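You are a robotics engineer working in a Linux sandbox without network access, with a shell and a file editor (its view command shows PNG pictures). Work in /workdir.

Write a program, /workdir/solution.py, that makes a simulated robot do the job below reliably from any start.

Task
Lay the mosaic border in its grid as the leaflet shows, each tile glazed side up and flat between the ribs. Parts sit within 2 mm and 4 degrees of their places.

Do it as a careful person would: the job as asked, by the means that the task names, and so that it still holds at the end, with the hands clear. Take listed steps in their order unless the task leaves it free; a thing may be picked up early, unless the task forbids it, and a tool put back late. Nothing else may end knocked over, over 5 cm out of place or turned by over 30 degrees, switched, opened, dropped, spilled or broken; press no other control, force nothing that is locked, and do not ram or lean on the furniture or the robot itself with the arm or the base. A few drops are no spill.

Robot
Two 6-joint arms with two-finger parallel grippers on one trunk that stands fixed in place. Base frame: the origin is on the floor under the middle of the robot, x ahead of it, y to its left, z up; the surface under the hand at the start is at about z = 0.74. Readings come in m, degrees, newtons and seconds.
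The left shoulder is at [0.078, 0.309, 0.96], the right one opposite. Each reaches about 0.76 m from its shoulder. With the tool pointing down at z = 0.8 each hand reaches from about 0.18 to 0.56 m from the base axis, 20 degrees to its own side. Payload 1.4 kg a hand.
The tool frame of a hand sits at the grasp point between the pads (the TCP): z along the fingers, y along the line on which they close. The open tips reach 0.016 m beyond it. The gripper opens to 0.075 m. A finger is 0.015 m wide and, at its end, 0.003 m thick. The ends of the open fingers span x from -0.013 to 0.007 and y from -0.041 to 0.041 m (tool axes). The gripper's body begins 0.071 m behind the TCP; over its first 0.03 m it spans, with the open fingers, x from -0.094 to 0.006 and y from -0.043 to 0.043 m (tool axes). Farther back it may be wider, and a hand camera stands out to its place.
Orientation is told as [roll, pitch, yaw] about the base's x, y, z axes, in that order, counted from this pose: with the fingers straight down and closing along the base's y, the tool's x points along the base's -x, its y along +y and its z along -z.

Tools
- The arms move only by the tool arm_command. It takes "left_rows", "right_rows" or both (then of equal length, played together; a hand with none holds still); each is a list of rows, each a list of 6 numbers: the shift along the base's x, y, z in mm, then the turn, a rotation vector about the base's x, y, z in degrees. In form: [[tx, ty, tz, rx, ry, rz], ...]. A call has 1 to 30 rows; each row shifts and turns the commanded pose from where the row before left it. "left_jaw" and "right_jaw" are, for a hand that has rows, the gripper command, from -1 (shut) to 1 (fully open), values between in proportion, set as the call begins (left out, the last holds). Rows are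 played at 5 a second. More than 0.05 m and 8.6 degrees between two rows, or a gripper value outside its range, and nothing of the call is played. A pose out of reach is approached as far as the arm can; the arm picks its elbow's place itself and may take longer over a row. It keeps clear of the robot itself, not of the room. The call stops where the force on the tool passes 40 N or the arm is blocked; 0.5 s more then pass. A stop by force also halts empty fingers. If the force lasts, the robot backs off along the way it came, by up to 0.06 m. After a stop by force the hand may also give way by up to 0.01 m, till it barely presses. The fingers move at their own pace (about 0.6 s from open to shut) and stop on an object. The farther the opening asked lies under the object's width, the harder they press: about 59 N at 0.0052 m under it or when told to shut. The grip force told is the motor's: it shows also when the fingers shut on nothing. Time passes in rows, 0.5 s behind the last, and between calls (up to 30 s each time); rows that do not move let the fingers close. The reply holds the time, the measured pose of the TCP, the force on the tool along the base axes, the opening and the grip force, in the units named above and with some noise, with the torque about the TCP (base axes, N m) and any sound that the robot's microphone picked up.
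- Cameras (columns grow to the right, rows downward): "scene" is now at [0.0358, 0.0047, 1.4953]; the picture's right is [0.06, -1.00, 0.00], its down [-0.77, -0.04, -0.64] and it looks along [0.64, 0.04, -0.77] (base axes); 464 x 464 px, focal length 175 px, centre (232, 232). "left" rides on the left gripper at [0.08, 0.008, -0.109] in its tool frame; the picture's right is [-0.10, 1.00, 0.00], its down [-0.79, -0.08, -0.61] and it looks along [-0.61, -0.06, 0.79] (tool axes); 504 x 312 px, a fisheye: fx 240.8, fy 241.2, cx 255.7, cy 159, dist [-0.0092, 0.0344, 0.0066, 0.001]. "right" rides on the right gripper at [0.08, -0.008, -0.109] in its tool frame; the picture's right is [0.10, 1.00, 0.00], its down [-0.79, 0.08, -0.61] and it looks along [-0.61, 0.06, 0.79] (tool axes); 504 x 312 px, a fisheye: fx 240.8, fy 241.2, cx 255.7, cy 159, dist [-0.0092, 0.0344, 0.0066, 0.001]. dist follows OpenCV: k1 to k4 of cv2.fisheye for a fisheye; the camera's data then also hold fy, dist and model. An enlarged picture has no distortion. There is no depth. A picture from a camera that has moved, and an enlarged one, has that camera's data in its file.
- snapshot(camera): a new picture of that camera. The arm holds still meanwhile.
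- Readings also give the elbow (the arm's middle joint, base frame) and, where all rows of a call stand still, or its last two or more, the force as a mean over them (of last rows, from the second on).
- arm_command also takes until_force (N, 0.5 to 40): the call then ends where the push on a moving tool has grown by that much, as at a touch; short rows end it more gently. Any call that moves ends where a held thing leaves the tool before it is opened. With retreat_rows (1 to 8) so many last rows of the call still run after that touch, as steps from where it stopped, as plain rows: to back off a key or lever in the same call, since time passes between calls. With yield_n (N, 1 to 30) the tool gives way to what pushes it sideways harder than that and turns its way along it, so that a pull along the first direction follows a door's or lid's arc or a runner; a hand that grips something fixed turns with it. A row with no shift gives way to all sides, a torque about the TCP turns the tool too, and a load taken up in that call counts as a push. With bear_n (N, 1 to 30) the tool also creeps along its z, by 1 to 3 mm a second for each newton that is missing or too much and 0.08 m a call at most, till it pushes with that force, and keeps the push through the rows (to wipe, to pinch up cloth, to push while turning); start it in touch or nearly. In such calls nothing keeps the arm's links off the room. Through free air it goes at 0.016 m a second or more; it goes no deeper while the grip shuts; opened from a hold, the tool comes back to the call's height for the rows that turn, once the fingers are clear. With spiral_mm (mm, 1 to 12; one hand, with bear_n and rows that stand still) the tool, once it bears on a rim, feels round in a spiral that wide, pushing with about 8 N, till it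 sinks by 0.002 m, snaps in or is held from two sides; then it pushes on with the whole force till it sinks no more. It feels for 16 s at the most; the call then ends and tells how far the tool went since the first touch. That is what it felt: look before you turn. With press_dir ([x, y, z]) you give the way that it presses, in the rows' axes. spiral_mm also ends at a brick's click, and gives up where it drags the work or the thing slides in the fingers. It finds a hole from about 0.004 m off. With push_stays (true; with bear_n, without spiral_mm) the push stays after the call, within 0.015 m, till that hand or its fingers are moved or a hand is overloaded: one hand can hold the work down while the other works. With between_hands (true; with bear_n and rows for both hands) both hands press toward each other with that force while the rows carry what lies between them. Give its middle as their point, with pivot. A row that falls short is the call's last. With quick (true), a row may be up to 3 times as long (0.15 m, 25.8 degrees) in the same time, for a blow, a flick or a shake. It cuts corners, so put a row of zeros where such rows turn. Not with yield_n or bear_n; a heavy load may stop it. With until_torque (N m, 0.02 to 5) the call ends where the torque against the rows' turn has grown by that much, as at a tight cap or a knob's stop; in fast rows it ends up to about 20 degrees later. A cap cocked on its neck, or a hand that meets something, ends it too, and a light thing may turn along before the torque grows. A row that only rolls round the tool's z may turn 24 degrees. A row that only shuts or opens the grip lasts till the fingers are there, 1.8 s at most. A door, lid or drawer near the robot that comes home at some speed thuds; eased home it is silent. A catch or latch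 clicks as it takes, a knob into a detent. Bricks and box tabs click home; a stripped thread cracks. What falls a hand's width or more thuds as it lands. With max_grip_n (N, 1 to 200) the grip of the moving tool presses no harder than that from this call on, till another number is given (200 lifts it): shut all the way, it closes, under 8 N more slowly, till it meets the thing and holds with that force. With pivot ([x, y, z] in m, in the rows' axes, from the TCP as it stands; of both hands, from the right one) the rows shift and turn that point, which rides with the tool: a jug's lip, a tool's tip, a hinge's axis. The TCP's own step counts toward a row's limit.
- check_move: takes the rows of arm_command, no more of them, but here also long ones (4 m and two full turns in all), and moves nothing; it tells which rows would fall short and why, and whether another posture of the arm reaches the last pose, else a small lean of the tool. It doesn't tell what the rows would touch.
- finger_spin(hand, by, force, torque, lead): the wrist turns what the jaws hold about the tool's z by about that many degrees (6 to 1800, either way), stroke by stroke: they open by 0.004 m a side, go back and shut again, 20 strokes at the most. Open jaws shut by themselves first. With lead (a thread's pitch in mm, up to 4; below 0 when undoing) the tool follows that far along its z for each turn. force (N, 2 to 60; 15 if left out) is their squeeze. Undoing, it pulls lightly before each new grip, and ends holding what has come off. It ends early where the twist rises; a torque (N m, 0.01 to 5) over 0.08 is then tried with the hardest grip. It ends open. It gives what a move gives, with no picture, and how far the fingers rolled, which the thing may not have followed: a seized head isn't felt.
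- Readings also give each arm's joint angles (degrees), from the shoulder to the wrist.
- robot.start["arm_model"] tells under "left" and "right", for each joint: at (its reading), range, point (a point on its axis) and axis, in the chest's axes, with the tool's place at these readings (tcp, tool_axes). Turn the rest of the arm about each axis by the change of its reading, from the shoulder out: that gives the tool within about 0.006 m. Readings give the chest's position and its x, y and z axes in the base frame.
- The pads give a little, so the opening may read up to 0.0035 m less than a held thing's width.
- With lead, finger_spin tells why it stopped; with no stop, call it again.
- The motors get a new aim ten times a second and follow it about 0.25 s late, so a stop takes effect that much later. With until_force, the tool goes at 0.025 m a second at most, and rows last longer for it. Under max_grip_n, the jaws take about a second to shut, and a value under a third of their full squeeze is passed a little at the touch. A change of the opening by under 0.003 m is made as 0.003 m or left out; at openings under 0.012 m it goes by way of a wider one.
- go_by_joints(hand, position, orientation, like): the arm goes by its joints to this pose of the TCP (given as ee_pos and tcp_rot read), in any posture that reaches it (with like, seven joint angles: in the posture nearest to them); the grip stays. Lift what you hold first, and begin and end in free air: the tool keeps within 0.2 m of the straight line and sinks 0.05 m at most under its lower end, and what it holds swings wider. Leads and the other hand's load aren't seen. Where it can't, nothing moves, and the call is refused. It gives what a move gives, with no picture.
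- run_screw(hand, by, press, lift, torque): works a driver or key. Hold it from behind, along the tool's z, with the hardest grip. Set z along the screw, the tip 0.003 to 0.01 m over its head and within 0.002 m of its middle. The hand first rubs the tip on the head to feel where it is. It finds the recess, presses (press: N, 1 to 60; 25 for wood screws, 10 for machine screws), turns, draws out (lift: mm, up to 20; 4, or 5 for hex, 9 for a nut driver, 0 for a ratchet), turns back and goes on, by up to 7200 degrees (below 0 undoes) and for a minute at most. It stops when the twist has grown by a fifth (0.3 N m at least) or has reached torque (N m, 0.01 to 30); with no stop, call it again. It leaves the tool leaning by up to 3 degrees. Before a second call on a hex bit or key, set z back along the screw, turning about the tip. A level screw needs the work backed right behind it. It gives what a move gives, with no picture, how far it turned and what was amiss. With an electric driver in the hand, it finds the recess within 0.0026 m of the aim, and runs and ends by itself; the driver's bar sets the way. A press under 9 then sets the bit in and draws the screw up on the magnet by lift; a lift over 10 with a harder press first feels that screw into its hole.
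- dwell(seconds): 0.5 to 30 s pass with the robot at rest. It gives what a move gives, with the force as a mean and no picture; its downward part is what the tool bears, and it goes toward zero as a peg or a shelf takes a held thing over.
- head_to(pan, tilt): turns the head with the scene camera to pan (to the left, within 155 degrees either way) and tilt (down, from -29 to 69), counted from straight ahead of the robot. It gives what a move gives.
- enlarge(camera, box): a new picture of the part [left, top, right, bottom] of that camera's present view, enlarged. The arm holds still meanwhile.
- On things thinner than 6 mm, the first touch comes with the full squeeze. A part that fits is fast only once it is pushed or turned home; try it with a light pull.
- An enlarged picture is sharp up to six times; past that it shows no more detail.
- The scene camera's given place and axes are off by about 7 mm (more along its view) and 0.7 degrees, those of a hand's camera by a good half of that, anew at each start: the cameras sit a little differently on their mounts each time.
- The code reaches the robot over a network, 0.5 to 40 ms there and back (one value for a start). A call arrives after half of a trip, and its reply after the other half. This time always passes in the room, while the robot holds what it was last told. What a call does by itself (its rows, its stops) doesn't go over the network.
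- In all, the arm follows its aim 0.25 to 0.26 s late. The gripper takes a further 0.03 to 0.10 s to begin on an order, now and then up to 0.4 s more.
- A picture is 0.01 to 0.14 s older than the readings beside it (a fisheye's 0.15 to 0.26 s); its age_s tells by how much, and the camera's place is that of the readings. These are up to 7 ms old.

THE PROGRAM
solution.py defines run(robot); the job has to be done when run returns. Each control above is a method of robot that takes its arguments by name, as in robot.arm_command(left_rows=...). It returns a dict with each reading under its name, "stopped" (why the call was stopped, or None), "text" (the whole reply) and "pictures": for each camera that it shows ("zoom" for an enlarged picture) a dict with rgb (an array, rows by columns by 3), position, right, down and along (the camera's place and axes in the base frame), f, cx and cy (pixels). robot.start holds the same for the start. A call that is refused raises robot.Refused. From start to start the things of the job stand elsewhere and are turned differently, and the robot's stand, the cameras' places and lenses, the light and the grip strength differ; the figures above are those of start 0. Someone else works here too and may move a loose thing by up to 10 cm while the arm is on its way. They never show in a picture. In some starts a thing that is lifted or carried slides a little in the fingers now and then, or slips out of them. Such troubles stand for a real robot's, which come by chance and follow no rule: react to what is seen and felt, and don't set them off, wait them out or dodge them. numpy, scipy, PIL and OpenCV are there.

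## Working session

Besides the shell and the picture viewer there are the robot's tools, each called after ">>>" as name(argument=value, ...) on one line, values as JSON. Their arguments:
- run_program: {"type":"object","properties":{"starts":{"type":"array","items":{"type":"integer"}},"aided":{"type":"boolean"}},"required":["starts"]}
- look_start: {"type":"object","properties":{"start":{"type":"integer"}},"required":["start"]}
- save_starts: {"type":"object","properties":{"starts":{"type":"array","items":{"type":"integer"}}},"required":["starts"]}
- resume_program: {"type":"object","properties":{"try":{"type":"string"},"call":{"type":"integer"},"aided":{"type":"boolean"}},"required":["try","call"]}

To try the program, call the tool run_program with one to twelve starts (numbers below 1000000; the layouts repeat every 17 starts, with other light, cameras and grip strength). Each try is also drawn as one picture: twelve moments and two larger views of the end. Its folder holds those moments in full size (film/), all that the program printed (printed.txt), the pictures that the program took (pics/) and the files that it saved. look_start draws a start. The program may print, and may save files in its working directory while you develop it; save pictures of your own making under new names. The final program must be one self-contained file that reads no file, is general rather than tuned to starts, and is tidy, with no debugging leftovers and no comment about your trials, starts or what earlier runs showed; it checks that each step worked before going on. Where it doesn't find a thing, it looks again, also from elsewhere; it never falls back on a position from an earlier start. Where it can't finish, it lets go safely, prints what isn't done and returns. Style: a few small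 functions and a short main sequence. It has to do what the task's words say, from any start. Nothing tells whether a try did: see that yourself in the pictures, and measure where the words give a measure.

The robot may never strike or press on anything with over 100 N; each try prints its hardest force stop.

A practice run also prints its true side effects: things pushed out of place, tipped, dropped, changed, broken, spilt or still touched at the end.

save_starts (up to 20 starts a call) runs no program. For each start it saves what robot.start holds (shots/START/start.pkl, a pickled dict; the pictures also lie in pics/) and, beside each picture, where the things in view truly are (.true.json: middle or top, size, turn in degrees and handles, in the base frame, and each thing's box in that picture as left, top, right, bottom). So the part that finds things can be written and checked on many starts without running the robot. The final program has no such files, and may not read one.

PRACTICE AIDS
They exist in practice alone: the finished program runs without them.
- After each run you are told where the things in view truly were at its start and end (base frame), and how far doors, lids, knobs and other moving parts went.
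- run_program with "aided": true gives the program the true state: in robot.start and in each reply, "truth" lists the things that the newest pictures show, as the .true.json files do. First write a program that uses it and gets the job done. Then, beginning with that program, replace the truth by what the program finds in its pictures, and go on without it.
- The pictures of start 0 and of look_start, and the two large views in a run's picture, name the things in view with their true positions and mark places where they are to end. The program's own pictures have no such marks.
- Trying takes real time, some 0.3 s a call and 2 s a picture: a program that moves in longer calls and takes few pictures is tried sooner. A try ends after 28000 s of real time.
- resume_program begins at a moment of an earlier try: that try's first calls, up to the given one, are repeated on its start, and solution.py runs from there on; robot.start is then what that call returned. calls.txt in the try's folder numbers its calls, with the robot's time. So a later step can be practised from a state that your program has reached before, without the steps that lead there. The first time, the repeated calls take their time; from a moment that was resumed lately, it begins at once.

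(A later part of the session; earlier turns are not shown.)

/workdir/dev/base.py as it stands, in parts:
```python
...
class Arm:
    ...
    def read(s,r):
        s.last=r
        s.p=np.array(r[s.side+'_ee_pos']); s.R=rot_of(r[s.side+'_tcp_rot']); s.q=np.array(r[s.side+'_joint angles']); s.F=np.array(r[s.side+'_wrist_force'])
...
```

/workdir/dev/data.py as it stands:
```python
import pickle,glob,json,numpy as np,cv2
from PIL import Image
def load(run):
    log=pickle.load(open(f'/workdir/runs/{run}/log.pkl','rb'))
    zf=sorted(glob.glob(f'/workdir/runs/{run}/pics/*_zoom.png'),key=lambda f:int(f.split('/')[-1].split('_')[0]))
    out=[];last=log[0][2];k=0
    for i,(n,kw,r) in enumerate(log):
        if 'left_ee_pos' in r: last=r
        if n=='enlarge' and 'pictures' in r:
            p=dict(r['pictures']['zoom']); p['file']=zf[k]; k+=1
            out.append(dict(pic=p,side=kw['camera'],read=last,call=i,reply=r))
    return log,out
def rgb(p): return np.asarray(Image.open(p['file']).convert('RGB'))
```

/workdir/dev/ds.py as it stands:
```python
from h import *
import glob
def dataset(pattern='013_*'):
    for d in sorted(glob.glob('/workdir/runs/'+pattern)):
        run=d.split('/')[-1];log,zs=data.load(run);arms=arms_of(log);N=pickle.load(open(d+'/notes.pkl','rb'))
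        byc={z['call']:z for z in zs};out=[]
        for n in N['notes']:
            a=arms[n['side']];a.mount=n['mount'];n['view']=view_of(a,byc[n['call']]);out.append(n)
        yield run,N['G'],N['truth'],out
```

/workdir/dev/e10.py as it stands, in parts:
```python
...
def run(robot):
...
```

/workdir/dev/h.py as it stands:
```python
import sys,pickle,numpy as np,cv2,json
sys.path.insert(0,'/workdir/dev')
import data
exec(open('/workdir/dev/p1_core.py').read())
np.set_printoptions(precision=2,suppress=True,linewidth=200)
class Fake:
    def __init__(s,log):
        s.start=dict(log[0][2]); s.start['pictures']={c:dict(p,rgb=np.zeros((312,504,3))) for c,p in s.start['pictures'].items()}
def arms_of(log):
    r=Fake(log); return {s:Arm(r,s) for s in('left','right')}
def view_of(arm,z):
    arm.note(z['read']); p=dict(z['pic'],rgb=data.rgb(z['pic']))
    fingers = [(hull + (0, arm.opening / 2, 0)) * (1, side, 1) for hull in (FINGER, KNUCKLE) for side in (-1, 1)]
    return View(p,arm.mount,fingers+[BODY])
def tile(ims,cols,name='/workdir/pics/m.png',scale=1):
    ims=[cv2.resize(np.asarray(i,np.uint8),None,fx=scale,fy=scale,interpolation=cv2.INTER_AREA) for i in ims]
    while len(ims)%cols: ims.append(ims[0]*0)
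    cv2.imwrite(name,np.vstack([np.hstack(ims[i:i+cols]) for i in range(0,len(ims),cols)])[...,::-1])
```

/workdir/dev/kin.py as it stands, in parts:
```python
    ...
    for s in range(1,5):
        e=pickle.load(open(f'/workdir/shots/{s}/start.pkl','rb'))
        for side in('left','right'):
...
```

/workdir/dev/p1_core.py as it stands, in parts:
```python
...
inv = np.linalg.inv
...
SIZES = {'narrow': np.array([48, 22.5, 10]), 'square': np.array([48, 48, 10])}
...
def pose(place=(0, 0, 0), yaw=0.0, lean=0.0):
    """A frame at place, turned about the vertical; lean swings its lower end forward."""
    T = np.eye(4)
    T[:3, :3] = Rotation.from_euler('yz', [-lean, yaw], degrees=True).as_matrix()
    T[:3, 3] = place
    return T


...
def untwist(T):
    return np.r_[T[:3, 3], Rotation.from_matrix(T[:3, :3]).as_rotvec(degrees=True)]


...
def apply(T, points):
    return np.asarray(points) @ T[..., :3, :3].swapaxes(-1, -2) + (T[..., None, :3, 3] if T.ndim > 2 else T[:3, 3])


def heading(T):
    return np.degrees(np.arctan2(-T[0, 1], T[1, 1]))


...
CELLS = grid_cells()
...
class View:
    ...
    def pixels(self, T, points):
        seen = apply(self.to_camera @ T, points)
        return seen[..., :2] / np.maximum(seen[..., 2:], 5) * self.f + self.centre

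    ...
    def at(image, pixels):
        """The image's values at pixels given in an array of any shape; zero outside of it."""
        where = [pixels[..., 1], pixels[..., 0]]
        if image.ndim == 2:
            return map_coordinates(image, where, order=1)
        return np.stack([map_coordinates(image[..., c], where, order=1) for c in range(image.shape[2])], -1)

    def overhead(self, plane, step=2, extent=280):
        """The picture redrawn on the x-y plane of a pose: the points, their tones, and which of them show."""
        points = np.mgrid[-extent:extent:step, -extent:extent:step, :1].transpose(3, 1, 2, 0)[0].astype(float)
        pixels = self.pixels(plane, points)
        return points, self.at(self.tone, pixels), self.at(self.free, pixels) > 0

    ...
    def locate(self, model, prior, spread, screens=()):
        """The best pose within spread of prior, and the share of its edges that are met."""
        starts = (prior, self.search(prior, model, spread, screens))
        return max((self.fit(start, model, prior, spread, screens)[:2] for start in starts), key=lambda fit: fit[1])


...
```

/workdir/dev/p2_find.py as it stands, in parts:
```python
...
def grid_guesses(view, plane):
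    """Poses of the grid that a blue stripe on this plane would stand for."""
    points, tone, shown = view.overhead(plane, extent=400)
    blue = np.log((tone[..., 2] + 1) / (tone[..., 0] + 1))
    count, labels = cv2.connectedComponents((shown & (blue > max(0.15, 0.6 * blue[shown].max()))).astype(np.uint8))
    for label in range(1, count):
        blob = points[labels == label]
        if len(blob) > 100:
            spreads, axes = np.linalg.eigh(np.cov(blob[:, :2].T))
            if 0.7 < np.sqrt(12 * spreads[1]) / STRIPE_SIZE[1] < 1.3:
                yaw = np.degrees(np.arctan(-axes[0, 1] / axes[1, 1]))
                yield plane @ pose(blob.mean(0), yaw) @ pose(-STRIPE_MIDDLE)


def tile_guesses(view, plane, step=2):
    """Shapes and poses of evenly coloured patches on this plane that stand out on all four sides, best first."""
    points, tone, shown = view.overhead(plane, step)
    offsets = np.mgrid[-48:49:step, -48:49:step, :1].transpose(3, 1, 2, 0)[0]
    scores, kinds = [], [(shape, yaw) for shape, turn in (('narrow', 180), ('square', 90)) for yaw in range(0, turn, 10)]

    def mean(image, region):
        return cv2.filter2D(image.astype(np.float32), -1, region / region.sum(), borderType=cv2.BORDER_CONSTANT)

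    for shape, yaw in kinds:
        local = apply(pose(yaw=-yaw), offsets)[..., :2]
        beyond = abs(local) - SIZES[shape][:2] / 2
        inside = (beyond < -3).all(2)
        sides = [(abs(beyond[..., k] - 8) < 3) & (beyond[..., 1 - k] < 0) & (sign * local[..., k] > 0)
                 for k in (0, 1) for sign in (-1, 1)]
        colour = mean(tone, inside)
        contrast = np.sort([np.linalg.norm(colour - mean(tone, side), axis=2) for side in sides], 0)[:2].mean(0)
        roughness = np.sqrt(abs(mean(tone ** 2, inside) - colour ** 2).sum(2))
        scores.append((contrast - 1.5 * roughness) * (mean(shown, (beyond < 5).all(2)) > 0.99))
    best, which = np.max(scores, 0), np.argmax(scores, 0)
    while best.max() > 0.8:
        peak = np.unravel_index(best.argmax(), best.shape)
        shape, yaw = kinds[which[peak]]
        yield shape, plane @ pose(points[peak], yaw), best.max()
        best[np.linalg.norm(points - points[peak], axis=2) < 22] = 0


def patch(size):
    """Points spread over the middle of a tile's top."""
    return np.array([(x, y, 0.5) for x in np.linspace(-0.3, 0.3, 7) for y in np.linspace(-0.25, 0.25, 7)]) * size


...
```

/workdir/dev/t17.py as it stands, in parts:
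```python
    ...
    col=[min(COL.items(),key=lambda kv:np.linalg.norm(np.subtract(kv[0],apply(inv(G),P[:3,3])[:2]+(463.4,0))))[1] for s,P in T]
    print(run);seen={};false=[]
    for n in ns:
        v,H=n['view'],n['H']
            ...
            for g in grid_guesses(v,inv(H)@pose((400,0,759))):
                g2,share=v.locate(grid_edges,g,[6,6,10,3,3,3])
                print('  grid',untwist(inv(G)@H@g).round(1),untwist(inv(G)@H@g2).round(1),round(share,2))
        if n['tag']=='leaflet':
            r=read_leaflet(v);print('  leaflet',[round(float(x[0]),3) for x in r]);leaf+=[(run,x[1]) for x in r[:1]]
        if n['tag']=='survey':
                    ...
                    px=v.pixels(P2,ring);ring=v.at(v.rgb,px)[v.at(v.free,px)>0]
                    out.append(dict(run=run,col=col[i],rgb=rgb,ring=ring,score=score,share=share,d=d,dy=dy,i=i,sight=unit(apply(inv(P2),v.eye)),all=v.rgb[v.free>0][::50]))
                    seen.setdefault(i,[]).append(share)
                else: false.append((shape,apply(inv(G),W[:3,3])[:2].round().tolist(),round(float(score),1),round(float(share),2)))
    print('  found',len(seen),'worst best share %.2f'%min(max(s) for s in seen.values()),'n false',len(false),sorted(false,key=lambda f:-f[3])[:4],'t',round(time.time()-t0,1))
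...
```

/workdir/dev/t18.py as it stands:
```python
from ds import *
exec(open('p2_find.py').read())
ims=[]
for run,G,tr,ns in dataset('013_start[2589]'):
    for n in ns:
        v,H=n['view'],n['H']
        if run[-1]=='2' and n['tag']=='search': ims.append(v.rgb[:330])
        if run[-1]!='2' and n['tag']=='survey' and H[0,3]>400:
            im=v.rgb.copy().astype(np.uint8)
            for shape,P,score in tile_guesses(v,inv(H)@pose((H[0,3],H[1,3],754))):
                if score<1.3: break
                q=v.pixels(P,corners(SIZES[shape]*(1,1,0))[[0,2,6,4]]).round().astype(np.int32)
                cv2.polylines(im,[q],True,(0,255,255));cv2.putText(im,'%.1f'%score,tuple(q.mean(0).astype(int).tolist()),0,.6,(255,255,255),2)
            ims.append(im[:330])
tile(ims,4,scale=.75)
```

View /workdir/pics/m.png

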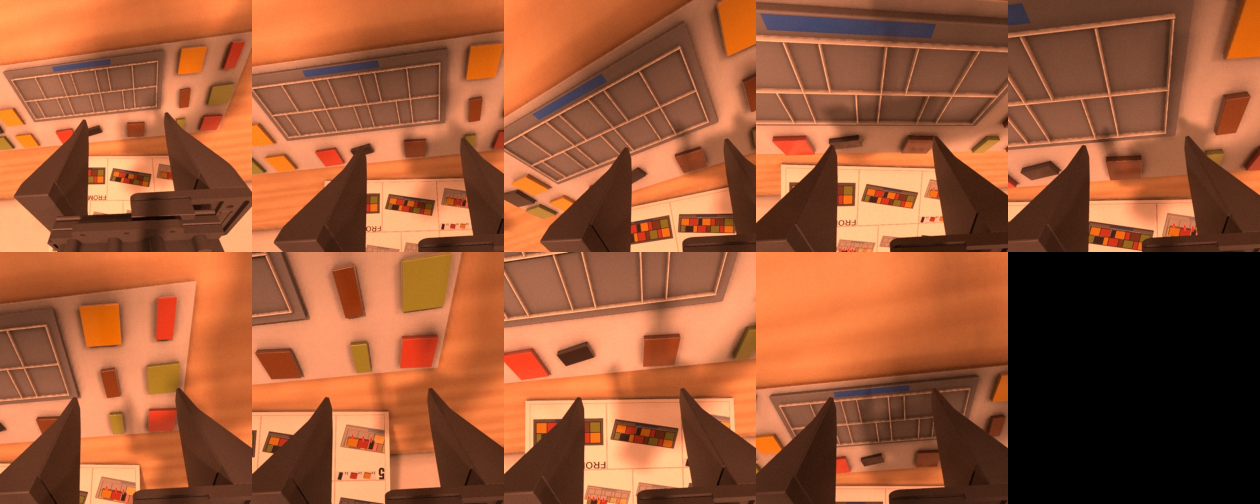

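>>> save_starts(starts=[100,101,102,103,104,105,106,107,108,109,110,111,112,113,114,115,116,117,118,119])

```text
shots/100: start.pkl, pics/000_scene.true.json, pics/000_right.true.json, pics/000_left.true.json
shots/101: start.pkl, pics/000_scene.true.json, pics/000_right.true.json, pics/000_left.true.json
shots/102: start.pkl, pics/000_scene.true.json, pics/000_right.true.json, pics/000_left.true.json
shots/103: start.pkl, pics/000_scene.true.json, pics/000_right.true.json, pics/000_left.true.json
shots/104: start.pkl, pics/000_scene.true.json, pics/000_right.true.json, pics/000_left.true.json
shots/105: start.pkl, pics/000_scene.true.json, pics/000_right.true.json, pics/000_left.true.json
shots/106: start.pkl, pics/000_scene.true.json, pics/000_right.true.json, pics/000_left.true.json
shots/107: start.pkl, pics/000_scene.true.json, pics/000_right.true.json, pics/000_left.true.json
shots/108: start.pkl, pics/000_scene.true.json, pics/000_right.true.json, pics/000_left.true.json
shots/109: start.pkl, pics/000_scene.true.json, pics/000_right.true.json, pics/000_left.true.json
shots/110: start.pkl, pics/000_scene.true.json, pics/000_right.true.json, pics/000_left.true.json
shots/111: start.pkl, pics/000_scene.true.json, pics/000_right.true.json, pics/000_left.true.json
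shots/112: start.pkl, pics/000_scene.true.json, pics/000_right.true.json, pics/000_left.true.json
shots/113: start.pkl, pics/000_scene.true.json, pics/000_right.true.json, pics/000_left.true.json
shots/114: start.pkl, pics/000_scene.true.json, pics/000_right.true.json, pics/000_left.true.json
shots/115: start.pkl, pics/000_scene.true.json, pics/000_right.true.json, pics/000_left.true.json
shots/116: start.pkl, pics/000_scene.true.json, pics/000_right.true.json, pics/000_left.true.json
shots/117: start.pkl, pics/000_scene.true.json, pics/000_right.true.json, pics/000_left.true.json
shots/118: start.pkl, pics/000_scene.true.json, pics/000_right.true.json, pics/000_left.true.json
shots/119: start.pkl, pics/000_scene.true.json, pics/000_right.true.json, pics/000_left.true.json
```

>>> save_starts(starts=[120,121,122,123,124,125,126,127,128,129,130,131,132,133,134,135,136,137,138,139])

```text
shots/120: start.pkl, pics/000_scene.true.json, pics/000_right.true.json, pics/000_left.true.json
shots/121: start.pkl, pics/000_scene.true.json, pics/000_right.true.json, pics/000_left.true.json
shots/122: start.pkl, pics/000_scene.true.json, pics/000_right.true.json, pics/000_left.true.json
shots/123: start.pkl, pics/000_scene.true.json, pics/000_right.true.json, pics/000_left.true.json
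shots/124: start.pkl, pics/000_scene.true.json, pics/000_right.true.json, pics/000_left.true.json
shots/125: start.pkl, pics/000_scene.true.json, pics/000_right.true.json, pics/000_left.true.json
shots/126: start.pkl, pics/000_scene.true.json, pics/000_right.true.json, pics/000_left.true.json
shots/127: start.pkl, pics/000_scene.true.json, pics/000_right.true.json, pics/000_left.true.json
shots/128: start.pkl, pics/000_scene.true.json, pics/000_right.true.json, pics/000_left.true.json
shots/129: start.pkl, pics/000_scene.true.json, pics/000_right.true.json, pics/000_left.true.json
shots/130: start.pkl, pics/000_scene.true.json, pics/000_right.true.json, pics/000_left.true.json
shots/131: start.pkl, pics/000_scene.true.json, pics/000_right.true.json, pics/000_left.true.json
shots/132: start.pkl, pics/000_scene.true.json, pics/000_right.true.json, pics/000_left.true.json
shots/133: start.pkl, pics/000_scene.true.json, pics/000_right.true.json, pics/000_left.true.json
shots/134: start.pkl, pics/000_scene.true.json, pics/000_right.true.json, pics/000_left.true.json
shots/135: start.pkl, pics/000_scene.true.json, pics/000_right.true.json, pics/000_left.true.json
shots/136: start.pkl, pics/000_scene.true.json, pics/000_right.true.json, pics/000_left.true.json
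shots/137: start.pkl, pics/000_scene.true.json, pics/000_right.true.json, pics/000_left.true.json
shots/138: start.pkl, pics/000_scene.true.json, pics/000_right.true.json, pics/000_left.true.json
shots/139: start.pkl, pics/000_scene.true.json, pics/000_right.true.json, pics/000_left.true.json
```

```bash
cd /workdir/dev && cat > t20.py <<'E'
from h import *
ims=[]
for s in list(range(17))+list(range(100,140)):
    st=pickle.load(open(f'/workdir/shots/{s}/start.pkl','rb'))
    for side in('left','right'):
        im=cv2.resize(np.ascontiguousarray(st['pictures'][side]['rgb']),(126,78),interpolation=cv2.INTER_AREA)
        cv2.putText(im,f'{s}{side[0]}',(2,12),0,.45,(0,255,255));ims.append(im)
tile(ims,12)
E
python3 t20.py
```

```text
(no output)
```

View /workdir/pics/m.png

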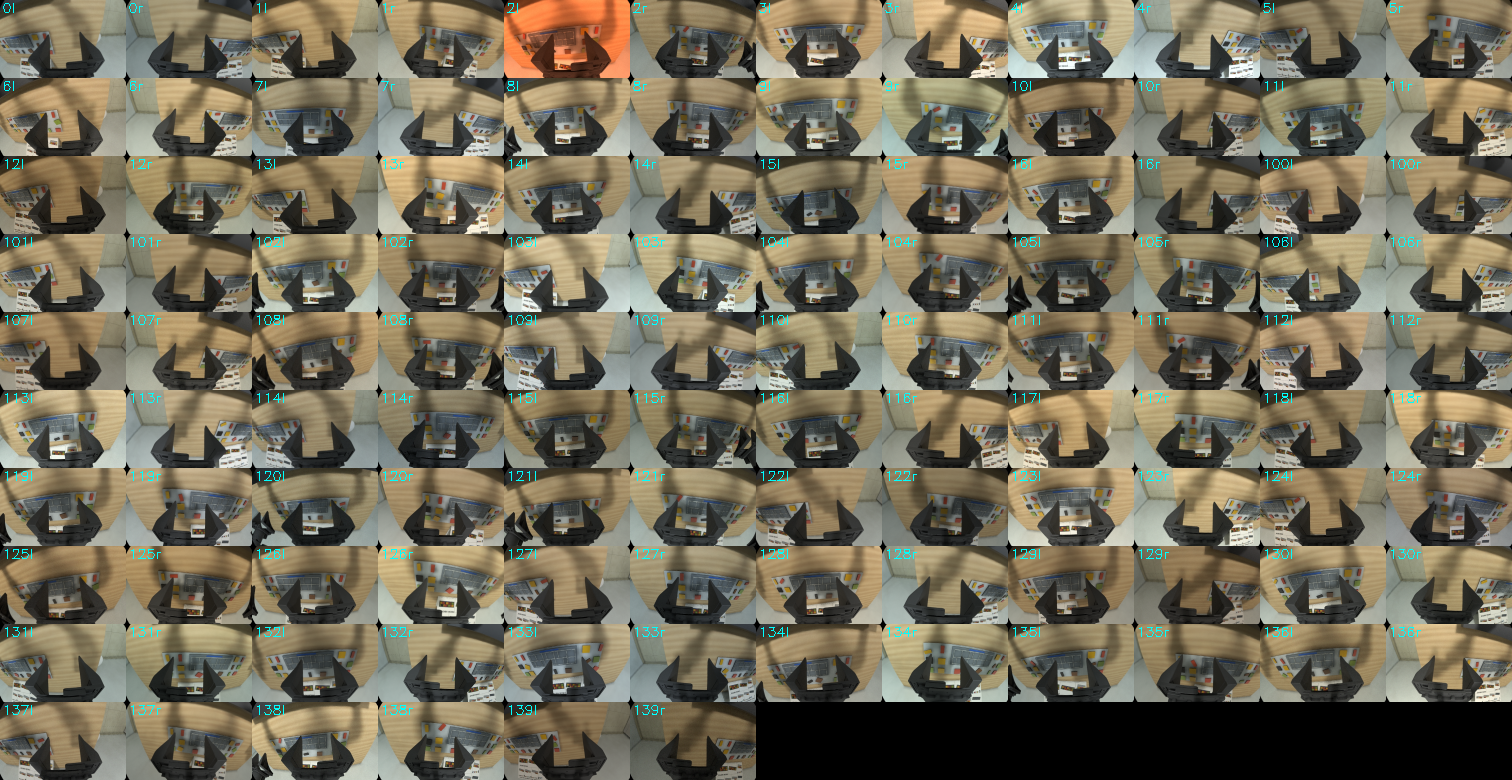

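```bash
cd /workdir/dev && python3 - <<'E'
s=open('p2_find.py').read()
a=s.index('def tile_guesses');b=s.index('def patch')
s=s[:a]+'''def tile_guesses(view, plane, step=2):
    """Shapes and poses of tile-sized patches on this plane, best first. All glazes are dark in blue light."""
    points, tone, shown = view.overhead(plane, step)
    blue = np.log(tone[..., 2] + 1)
    offsets = np.mgrid[-48:49:step, -48:49:step, :1].transpose(3, 1, 2, 0)[0]
    scores, kinds = [], [(shape, yaw) for shape, turn in (('narrow', 180), ('square', 90)) for yaw in range(0, turn, 6)]

    def mean(image, region):
        return cv2.filter2D(image.astype(np.float32), -1, region / region.sum(), borderType=cv2.BORDER_CONSTANT)

    for shape, yaw in kinds:
        local = apply(pose(yaw=-yaw), offsets)[..., :2]
        beyond = abs(local) - SIZES[shape][:2] / 2
        contrasts = []
        for k, sign in ((0, 1), (0, -1), (1, 1), (1, -1)):
            side = (beyond[..., 1 - k] < -1) & (sign * local[..., k] > 0)
            contrasts.append(mean(blue, side & (abs(beyond[..., k] - 6) < 3)) - mean(blue, side & (abs(beyond[..., k] + 4) < 4)))
        scores.append((0.6 * np.min(contrasts, 0) + 0.4 * np.mean(contrasts, 0)) * (mean(shown, (beyond < 7).all(2)) > 0.99))
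    best, which = np.max(scores, 0), np.argmax(scores, 0)
    while best.max() > 0.06:
        peak = np.unravel_index(best.argmax(), best.shape)
        shape, yaw = kinds[which[peak]]
        yield shape, plane @ pose(points[peak], yaw), best.max()
        best[np.linalg.norm(points - points[peak], axis=2) < 28] = 0


'''+s[b:]
s=s.replace("(blue > max(0.15, 0.6 * blue[shown].max()))","(blue > np.percentile(blue[shown], 99.9) - 0.25)")
open('p2_find.py','w').write(s)
s=open('t18.py').read()
s=s.replace("if score<1.3: break","pass").replace("'%.1f'%score","'%d'%(100*score)").replace("if run[-1]=='2' and n['tag']=='search': ims.append(v.rgb[:330])","pass")
open('t18.py','w').write(s)
E
time python3 t18.py
```

```text
real	0m38.008s
user	0m37.755s
sys	0m0.261s
```

View /workdir/pics/m.png

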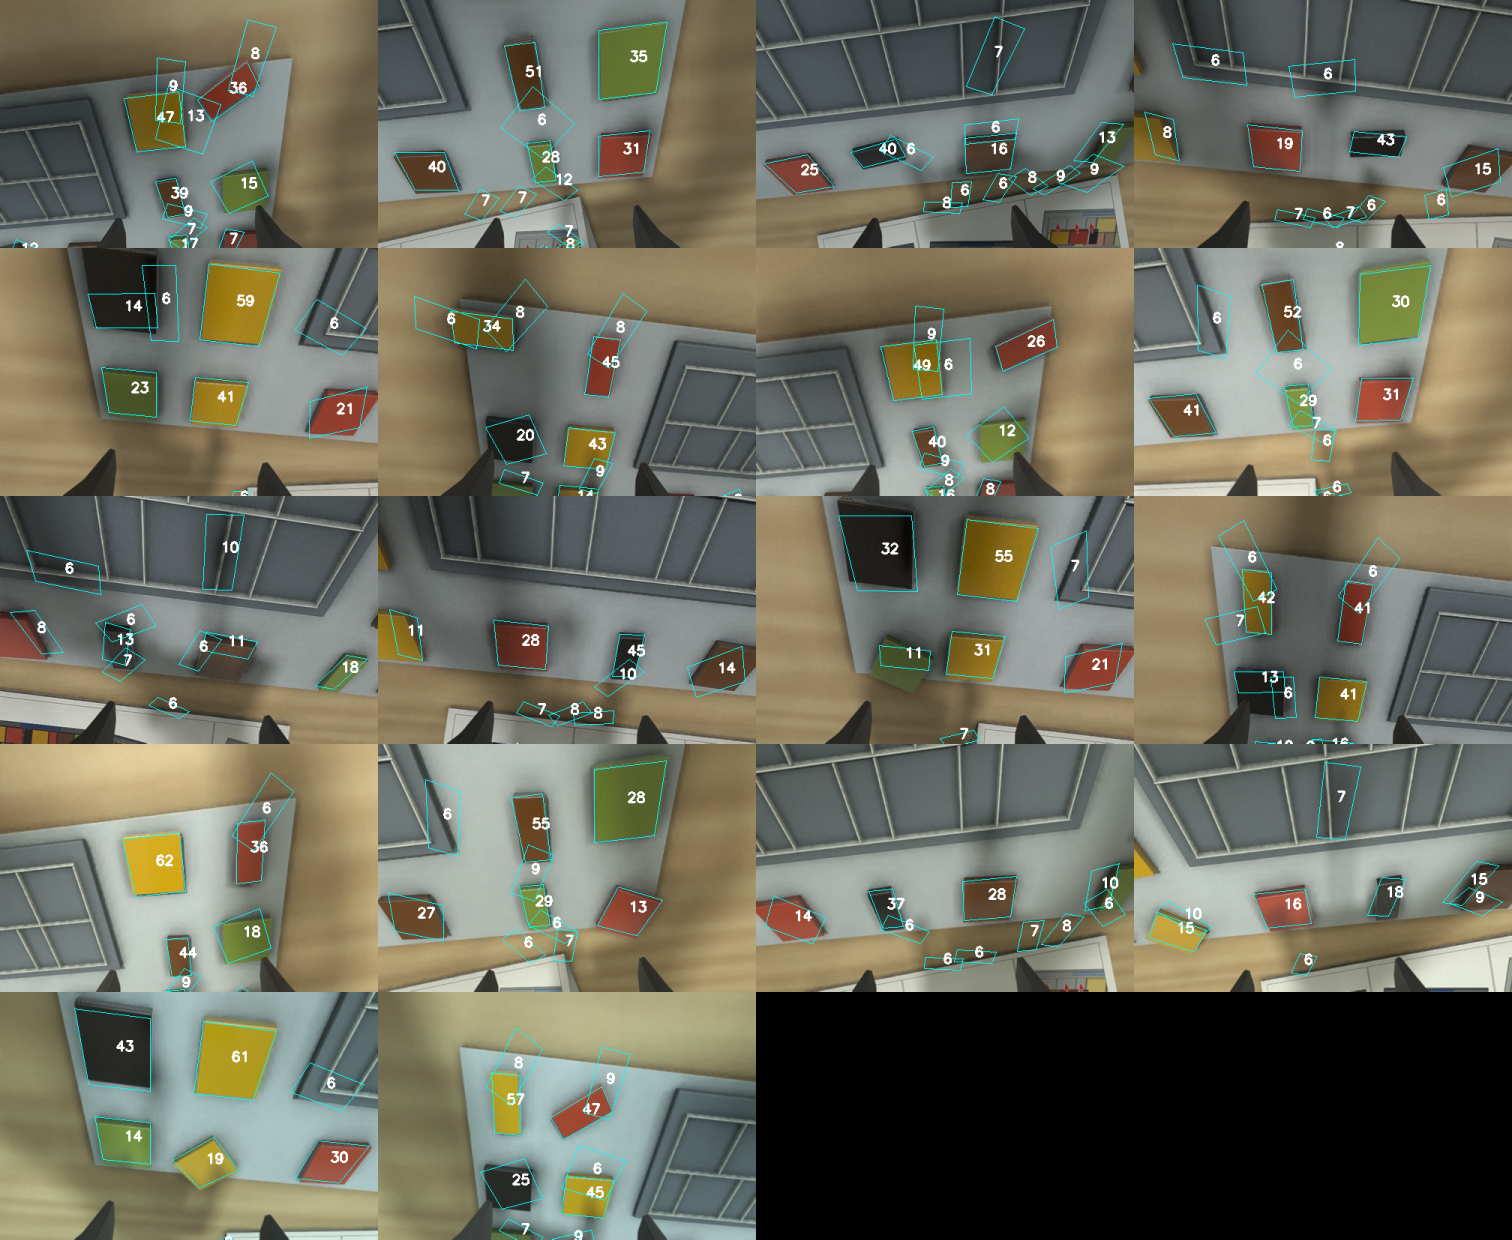

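```bash
cd /workdir/dev && cat > t21.py <<'E'
from ds import *
import time,os
cv2.setNumThreads(1)
step=2
offsets = np.mgrid[-48:49:step, -48:49:step, :1].transpose(3, 1, 2, 0)[0]
kinds=[(shape, yaw) for shape, turn in (('narrow', 180), ('square', 90)) for yaw in range(0, turn, 9)]
def mean(image, region): return cv2.filter2D(image.astype(np.float32), -1, region / region.sum(), borderType=cv2.BORDER_CONSTANT)
def variants(d):
    chroma=d.std(-1);b=d[...,2]
    return [b, b+2*chroma*np.clip(b/0.05+1,0,1), np.linalg.norm(d,axis=-1)*np.clip(b/0.1+.3,0,1), b+4*chroma*np.clip(b/0.05+1,0,1)]
res={}
for run,G,tr,ns in dataset():
    T=[(t['name'].split()[0],pose(np.multiply(t['centre'],1000),t['yaw']+90)) for t in tr if 'tile' in t['name']]
    peaks={}
    for n in ns:
        if n['tag']!='survey': continue
        v,H=n['view'],n['H'];W=pose((H[0,3]+20,H[1,3],754));points,tone,shown=v.overhead(inv(H)@W,step,200)
        lg=np.log(tone+1);sc={}
        whole=mean(shown,np.linalg.norm(offsets,axis=2)<34)>0.99
        for shape,yaw in kinds:
            local = apply(pose(yaw=-yaw), offsets)[..., :2];beyond = abs(local) - SIZES[shape][:2] / 2
            ds=[]
            for k, sign in ((0, 1), (0, -1), (1, 1), (1, -1)):
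                side = (beyond[..., 1 - k] < -1) & (sign * local[..., k] > 0)
                o,i=side & (abs(beyond[..., k] - 7) < 3), side & (abs(beyond[..., k] + 4) < 4)
                ds.append(cv2.filter2D(lg,-1,o/o.sum()-i/i.sum(),borderType=cv2.BORDER_CONSTANT))
            ok=whole&(mean(shown,(beyond<7).all(2))>0.99)
            for j,c in enumerate(variants(np.array(ds))):
                for w in (0.4,0.7): sc.setdefault((j,w),[]).append((w*c.min(0)+(1-w)*c.mean(0))*ok)
        for key,s in sc.items():
            best,which=np.max(s,0),np.argmax(s,0)
            while best.max()>0.05:
                p=np.unravel_index(best.argmax(),best.shape);peaks.setdefault(key,[]).append((best.max(),kinds[which[p]],apply(W,points[p])))
                best[np.linalg.norm(points-points[p],axis=2)<36]=0
    for key,ps in peaks.items():
        kept=[]
        for p in sorted(ps,key=lambda p:-p[0]):
            if all(np.linalg.norm(p[2]-q[2])>36 for q in kept) and p[2][0]<640: kept.append(p)
        good=[any(np.linalg.norm(p[2][:2]-t[1][:2,3])<8 and t[0]==p[1][0] and abs((p[1][1]-heading(t[1])+45)%90-45)<13 for t in T) for p in kept]
        res.setdefault(key,[]).append('%d %.2f/%.2f'%(sum(good),min(p[0] for p,g in zip(kept,good) if g),max([p[0] for p,g in zip(kept,good) if not g]+[0])))
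for k,r in res.items(): print(k,' | '.join(r))
E
time python3 t21.py
```

```text
(0, 0.4) 14 0.27/0.22 | 15 0.29/0.10 | 14 0.27/0.23 | 15 0.25/0.12 | 14 0.29/0.15 | 15 0.16/0.10
(0, 0.7) 14 0.25/0.21 | 15 0.28/0.09 | 14 0.25/0.19 | 15 0.23/0.10 | 14 0.27/0.11 | 14 0.13/0.30
(1, 0.4) 14 0.45/0.40 | 15 0.43/0.14 | 14 0.47/0.26 | 15 0.44/0.15 | 14 0.41/0.25 | 15 0.37/0.14
(1, 0.7) 14 0.43/0.38 | 15 0.38/0.12 | 14 0.45/0.21 | 15 0.41/0.13 | 14 0.37/0.19 | 14 0.30/0.46
(2, 0.4) 15 0.24/0.18 | 15 0.30/0.17 | 14 0.29/0.38 | 15 0.27/0.19 | 14 0.36/0.21 | 15 0.22/0.16
(2, 0.7) 15 0.23/0.16 | 15 0.29/0.15 | 14 0.27/0.31 | 15 0.24/0.17 | 14 0.33/0.17 | 14 0.17/0.38
(3, 0.4) 14 0.58/0.56 | 15 0.50/0.21 | 14 0.55/0.30 | 15 0.49/0.24 | 14 0.47/0.36 | 15 0.49/0.20
(3, 0.7) 14 0.56/0.53 | 15 0.45/0.17 | 14 0.51/0.23 | 15 0.47/0.20 | 14 0.41/0.27 | 15 0.45/0.16
real	0m40.572s
user	0m40.056s
sys	0m0.316s
```

```bash
cd /workdir/dev && python3 - <<'E'
s=open('p2_find.py').read()
a=s.index('def tile_guesses');b=s.index('def patch')
s=s[:a]+'''def tile_guesses(view, plane, step=2):
    """Shapes and poses of tile-sized patches on this plane that stand out on all sides, best first."""
    points, tone, shown = view.overhead(plane, step, 200)
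    offsets = np.mgrid[-48:49:step, -48:49:step, :1].transpose(3, 1, 2, 0)[0]
    scores, kinds = [], [(shape, yaw) for shape, turn in (('narrow', 180), ('square', 90)) for yaw in range(0, turn, 6)]

    def weigh(image, kernel):
        return cv2.filter2D(image.astype(np.float32), -1, kernel * 1.0, borderType=cv2.BORDER_CONSTANT)

    for shape, yaw in kinds:
        local = apply(pose(yaw=-yaw), offsets)[..., :2]
        beyond, contrasts = abs(local) - SIZES[shape][:2] / 2, []
        for k, sign in ((0, 1), (0, -1), (1, 1), (1, -1)):
            side = (beyond[..., 1 - k] < -1) & (sign * local[..., k] > 0)
            outer, inner = side & (abs(beyond[..., k] - 7) < 3), side & (abs(beyond[..., k] + 4) < 4)
            rise = weigh(np.log(tone + 1), outer / outer.sum() - inner / inner.sum())
            # Every glaze is darker in blue light than what it lies on.
            contrasts.append(rise[..., 2] + 3 * rise.std(2) * np.clip(20 * rise[..., 2] + 1, 0, 1))
        scores.append(0.4 * np.min(contrasts, 0) + 0.6 * np.mean(contrasts, 0))
    best = np.max(scores, 0) * (weigh(shown, np.linalg.norm(offsets, axis=2) < 36) > (np.linalg.norm(offsets, axis=2) < 36).sum() - 1)
    while best.max() > 0.15:
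        peak = np.unravel_index(best.argmax(), best.shape)
        shape, yaw = kinds[np.argmax([score[peak] for score in scores])]
        yield shape, plane @ pose(points[peak], yaw), best.max()
        best[np.linalg.norm(points - points[peak], axis=2) < 30] = 0


'''+s[b:]
open('p2_find.py','w').write(s)
s=open('t17.py').read()
s=s.replace("    print(run);seen={};false=[]\n","""    print(run);seen={};false=[];wb={}
    for n in ns:
        if n['tag']=='grid' and n['side'] not in wb:
            v=n['view'];px=v.pixels(inv(n['H'])@G,np.array([c[:3,3]*(1,1,0) for s,c in CELLS]));wb[n['side']]=np.median(v.at(v.rgb,px)[v.at(v.free,px)>0],0)
""").replace("out.append(dict(run=run,","out.append(dict(wb=wb[n['side']],run=run,").replace("leaf+=[(run,x[1]) for x in r[:1]]","leaf+=[(run,x[1]) for x in r[:1]]")
s=s.replace("round(float(score),1)","round(float(score),2)").replace("print('  grid',","0 and print('  grid',").replace("g2,share=v.locate(grid_edges,g,[6,6,10,3,3,3])","g2,share=g,0;print('  grid',untwist(inv(G)@H@g).round(1))")
s=s.replace("import time","import time;cv2.setNumThreads(1)")
open('t17.py','w').write(s)
E
time python3 t17.py
cat > t22.py <<'E'
from h import *
out,leaf=pickle.load(open('cols.pkl','rb'))
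def feat(c):
    ch=c.max()-c.min();return np.degrees(np.arctan2(c[1]-c[2],c[0]-c[2])),ch/c.max(),c.max()
for k in 'RBYGK':
    F=np.array([feat(o['rgb']/o['wb']) +feat(o['rgb']/o['wb']*o['wb'][1]/np.percentile(o['ring'][:,1],70))[2:] for o in out if o['col']==k and o['share']>.5])
    print(k,len(F),'hue',np.percentile(F[:,0],[0,5,50,95,100]),'sat',np.percentile(F[:,1],[0,5,50,95,100]),'val',np.percentile(F[:,2],[0,5,50,95,100]),'valring',np.percentile(F[:,3],[0,5,50,95,100]))
pat='YRGBRYKGGBRYKRY'
for k in 'RBYGK':
    F=np.array([feat(c[i]) for r,c in leaf for i in range(15) if pat[i]==k])
    print('leaf',k,'hue',np.percentile(F[:,0],[0,50,100]),'sat',np.percentile(F[:,1],[0,50,100]),'val',np.percentile(F[:,2],[0,50,100]))
E
python3 t22.py
```

```text
013_start2
  grid [ 8.3 -9.  -0.2 -0.  -0.   0.9]
  grid [ 2.2 12.8 -0.2  0.   0.  -1.4]
  leaflet [0.014]
  leaflet [0.012]
  found 14 worst best share 0.70 n false 22 [('narrow', [61.0, -281.0], 0.21, 0.6), ('narrow', [126.0, -87.0], 0.37, 0.59), ('narrow', [40.0, 290.0], 0.33, 0.58), ('narrow', [121.0, 290.0], 0.3, 0.52)] t 3.1
013_start3
  grid [-13.7  16.7  -0.2   0.    0.   -3.4]
  grid [ 2.4 24.  -0.2 -0.   0.  -0.5]
  leaflet [0.005, 0.089]
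  leaflet [0.007, 0.083]
  found 14 worst best share 0.68 n false 23 [('narrow', [40.0, -290.0], 0.23, 0.6), ('narrow', [122.0, 292.0], 0.23, 0.57), ('narrow', [53.0, -307.0], 0.31, 0.55), ('narrow', [128.0, 87.0], 0.2, 0.54)] t 1.7
013_start5
  grid [-13.1  11.6  -0.2   0.    0.   -5.8]
  grid [-4.8  0.5 -0.2  0.  -0.  -2.1]
  leaflet [0.019, 0.082]
  leaflet [0.01, 0.086]
  found 14 worst best share 0.47 n false 25 [('narrow', [27.0, 304.0], 0.29, 0.65), ('narrow', [41.0, -291.0], 0.19, 0.63), ('narrow', [124.0, 86.0], 0.29, 0.57), ('narrow', [54.0, -305.0], 0.28, 0.53)] t 2.8
013_start7
  grid [  8.3 -13.9  -0.2   0.    0.   -3.5]
  grid [-14.3 -21.1  -0.2  -0.    0.   -1.2]
  leaflet [0.008]
  leaflet [0.007, 0.078]
  found 15 worst best share 0.57 n false 25 [('narrow', [40.0, 292.0], 0.23, 0.57), ('narrow', [-22.0, 37.0], 0.15, 0.48), ('narrow', [-26.0, -18.0], 0.19, 0.45), ('narrow', [26.0, 304.0], 0.15, 0.39)] t 2.8
013_start8
  grid [-2.4 -2.2 -0.2 -0.   0.   0. ]
  grid [ 5.7 11.4 -0.2  0.  -0.  -0.2]
  leaflet [0.008]
  leaflet [0.011, 0.07]
  found 13 worst best share 0.51 n false 23 [('narrow', [116.0, 101.0], 0.29, 0.65), ('narrow', [131.0, -287.0], 0.31, 0.62), ('narrow', [124.0, 89.0], 0.33, 0.57), ('narrow', [54.0, -305.0], 0.3, 0.47)] t 1.3
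013_start9
  grid [-1.  -3.8 -0.2 -0.   0.  -3. ]
  grid [  3.6 -15.6  -0.2  -0.    0.   -3. ]
  leaflet [0.011]
  leaflet [0.016, 0.088]
  found 15 worst best share 0.56 n false 29 [('narrow', [28.0, 305.0], 0.31, 0.71), ('narrow', [125.0, -86.0], 0.37, 0.56), ('narrow', [41.0, -290.0], 0.23, 0.56), ('narrow', [124.0, 88.0], 0.17, 0.51)] t 3.1
score [0.16 0.32 0.73] share [0.25 0.56 0.8 ] err [[ 1.3   1.13  0.32  0.33]
 [ 4.73  3.28  1.18  0.87]
 [ 7.86  5.2   1.95 21.55]]
R 34 hue [ 7.3   8.06  9.18 10.57 10.99] sat [0.54 0.59 0.7  0.75 0.76] val [1.01 1.11 1.67 2.05 2.15] valring [0.78 0.82 0.98 1.05 1.08]
B 24 hue [20.61 21.   22.64 23.54 24.76] sat [0.44 0.48 0.64 0.71 0.76] val [0.86 0.87 1.02 1.29 1.32] valring [0.56 0.57 0.61 0.64 0.7 ]
Y 38 hue [31.21 31.38 34.02 34.99 36.06] sat [0.64 0.67 0.83 0.88 0.9 ] val [1.21 1.3  2.11 2.43 2.46] valring [0.94 0.98 1.14 1.18 1.25]
G 23 hue [48.02 48.15 49.04 51.38 51.66] sat [0.47 0.49 0.55 0.58 0.59] val [0.99 1.04 1.28 1.5  1.63] valring [0.62 0.69 0.79 0.85 0.87]
K 15 hue [19.15 19.27 25.69 28.65 29.11] sat [0.05 0.07 0.19 0.29 0.31] val [0.41 0.42 0.48 0.71 0.71] valring [0.25 0.25 0.31 0.43 0.54]
leaf R hue [5.94 6.82 8.31] sat [0.64 0.66 0.68] val [0.52 0.64 0.73]
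leaf B hue [17.82 18.58 20.07] sat [0.45 0.48 0.52] val [0.35 0.38 0.44]
leaf Y hue [33.27 33.63 34.13] sat [0.73 0.76 0.79] val [0.62 0.75 0.79]
leaf G hue [51.93 53.04 53.71] sat [0.5  0.54 0.58] val [0.46 0.52 0.62]
leaf K hue [-150.4  -129.06    5.74] sat [0.02 0.03 0.05] val [0.19 0.2  0.22]
real	1m35.463s
user	1m34.791s
sys	0m0.848s
```

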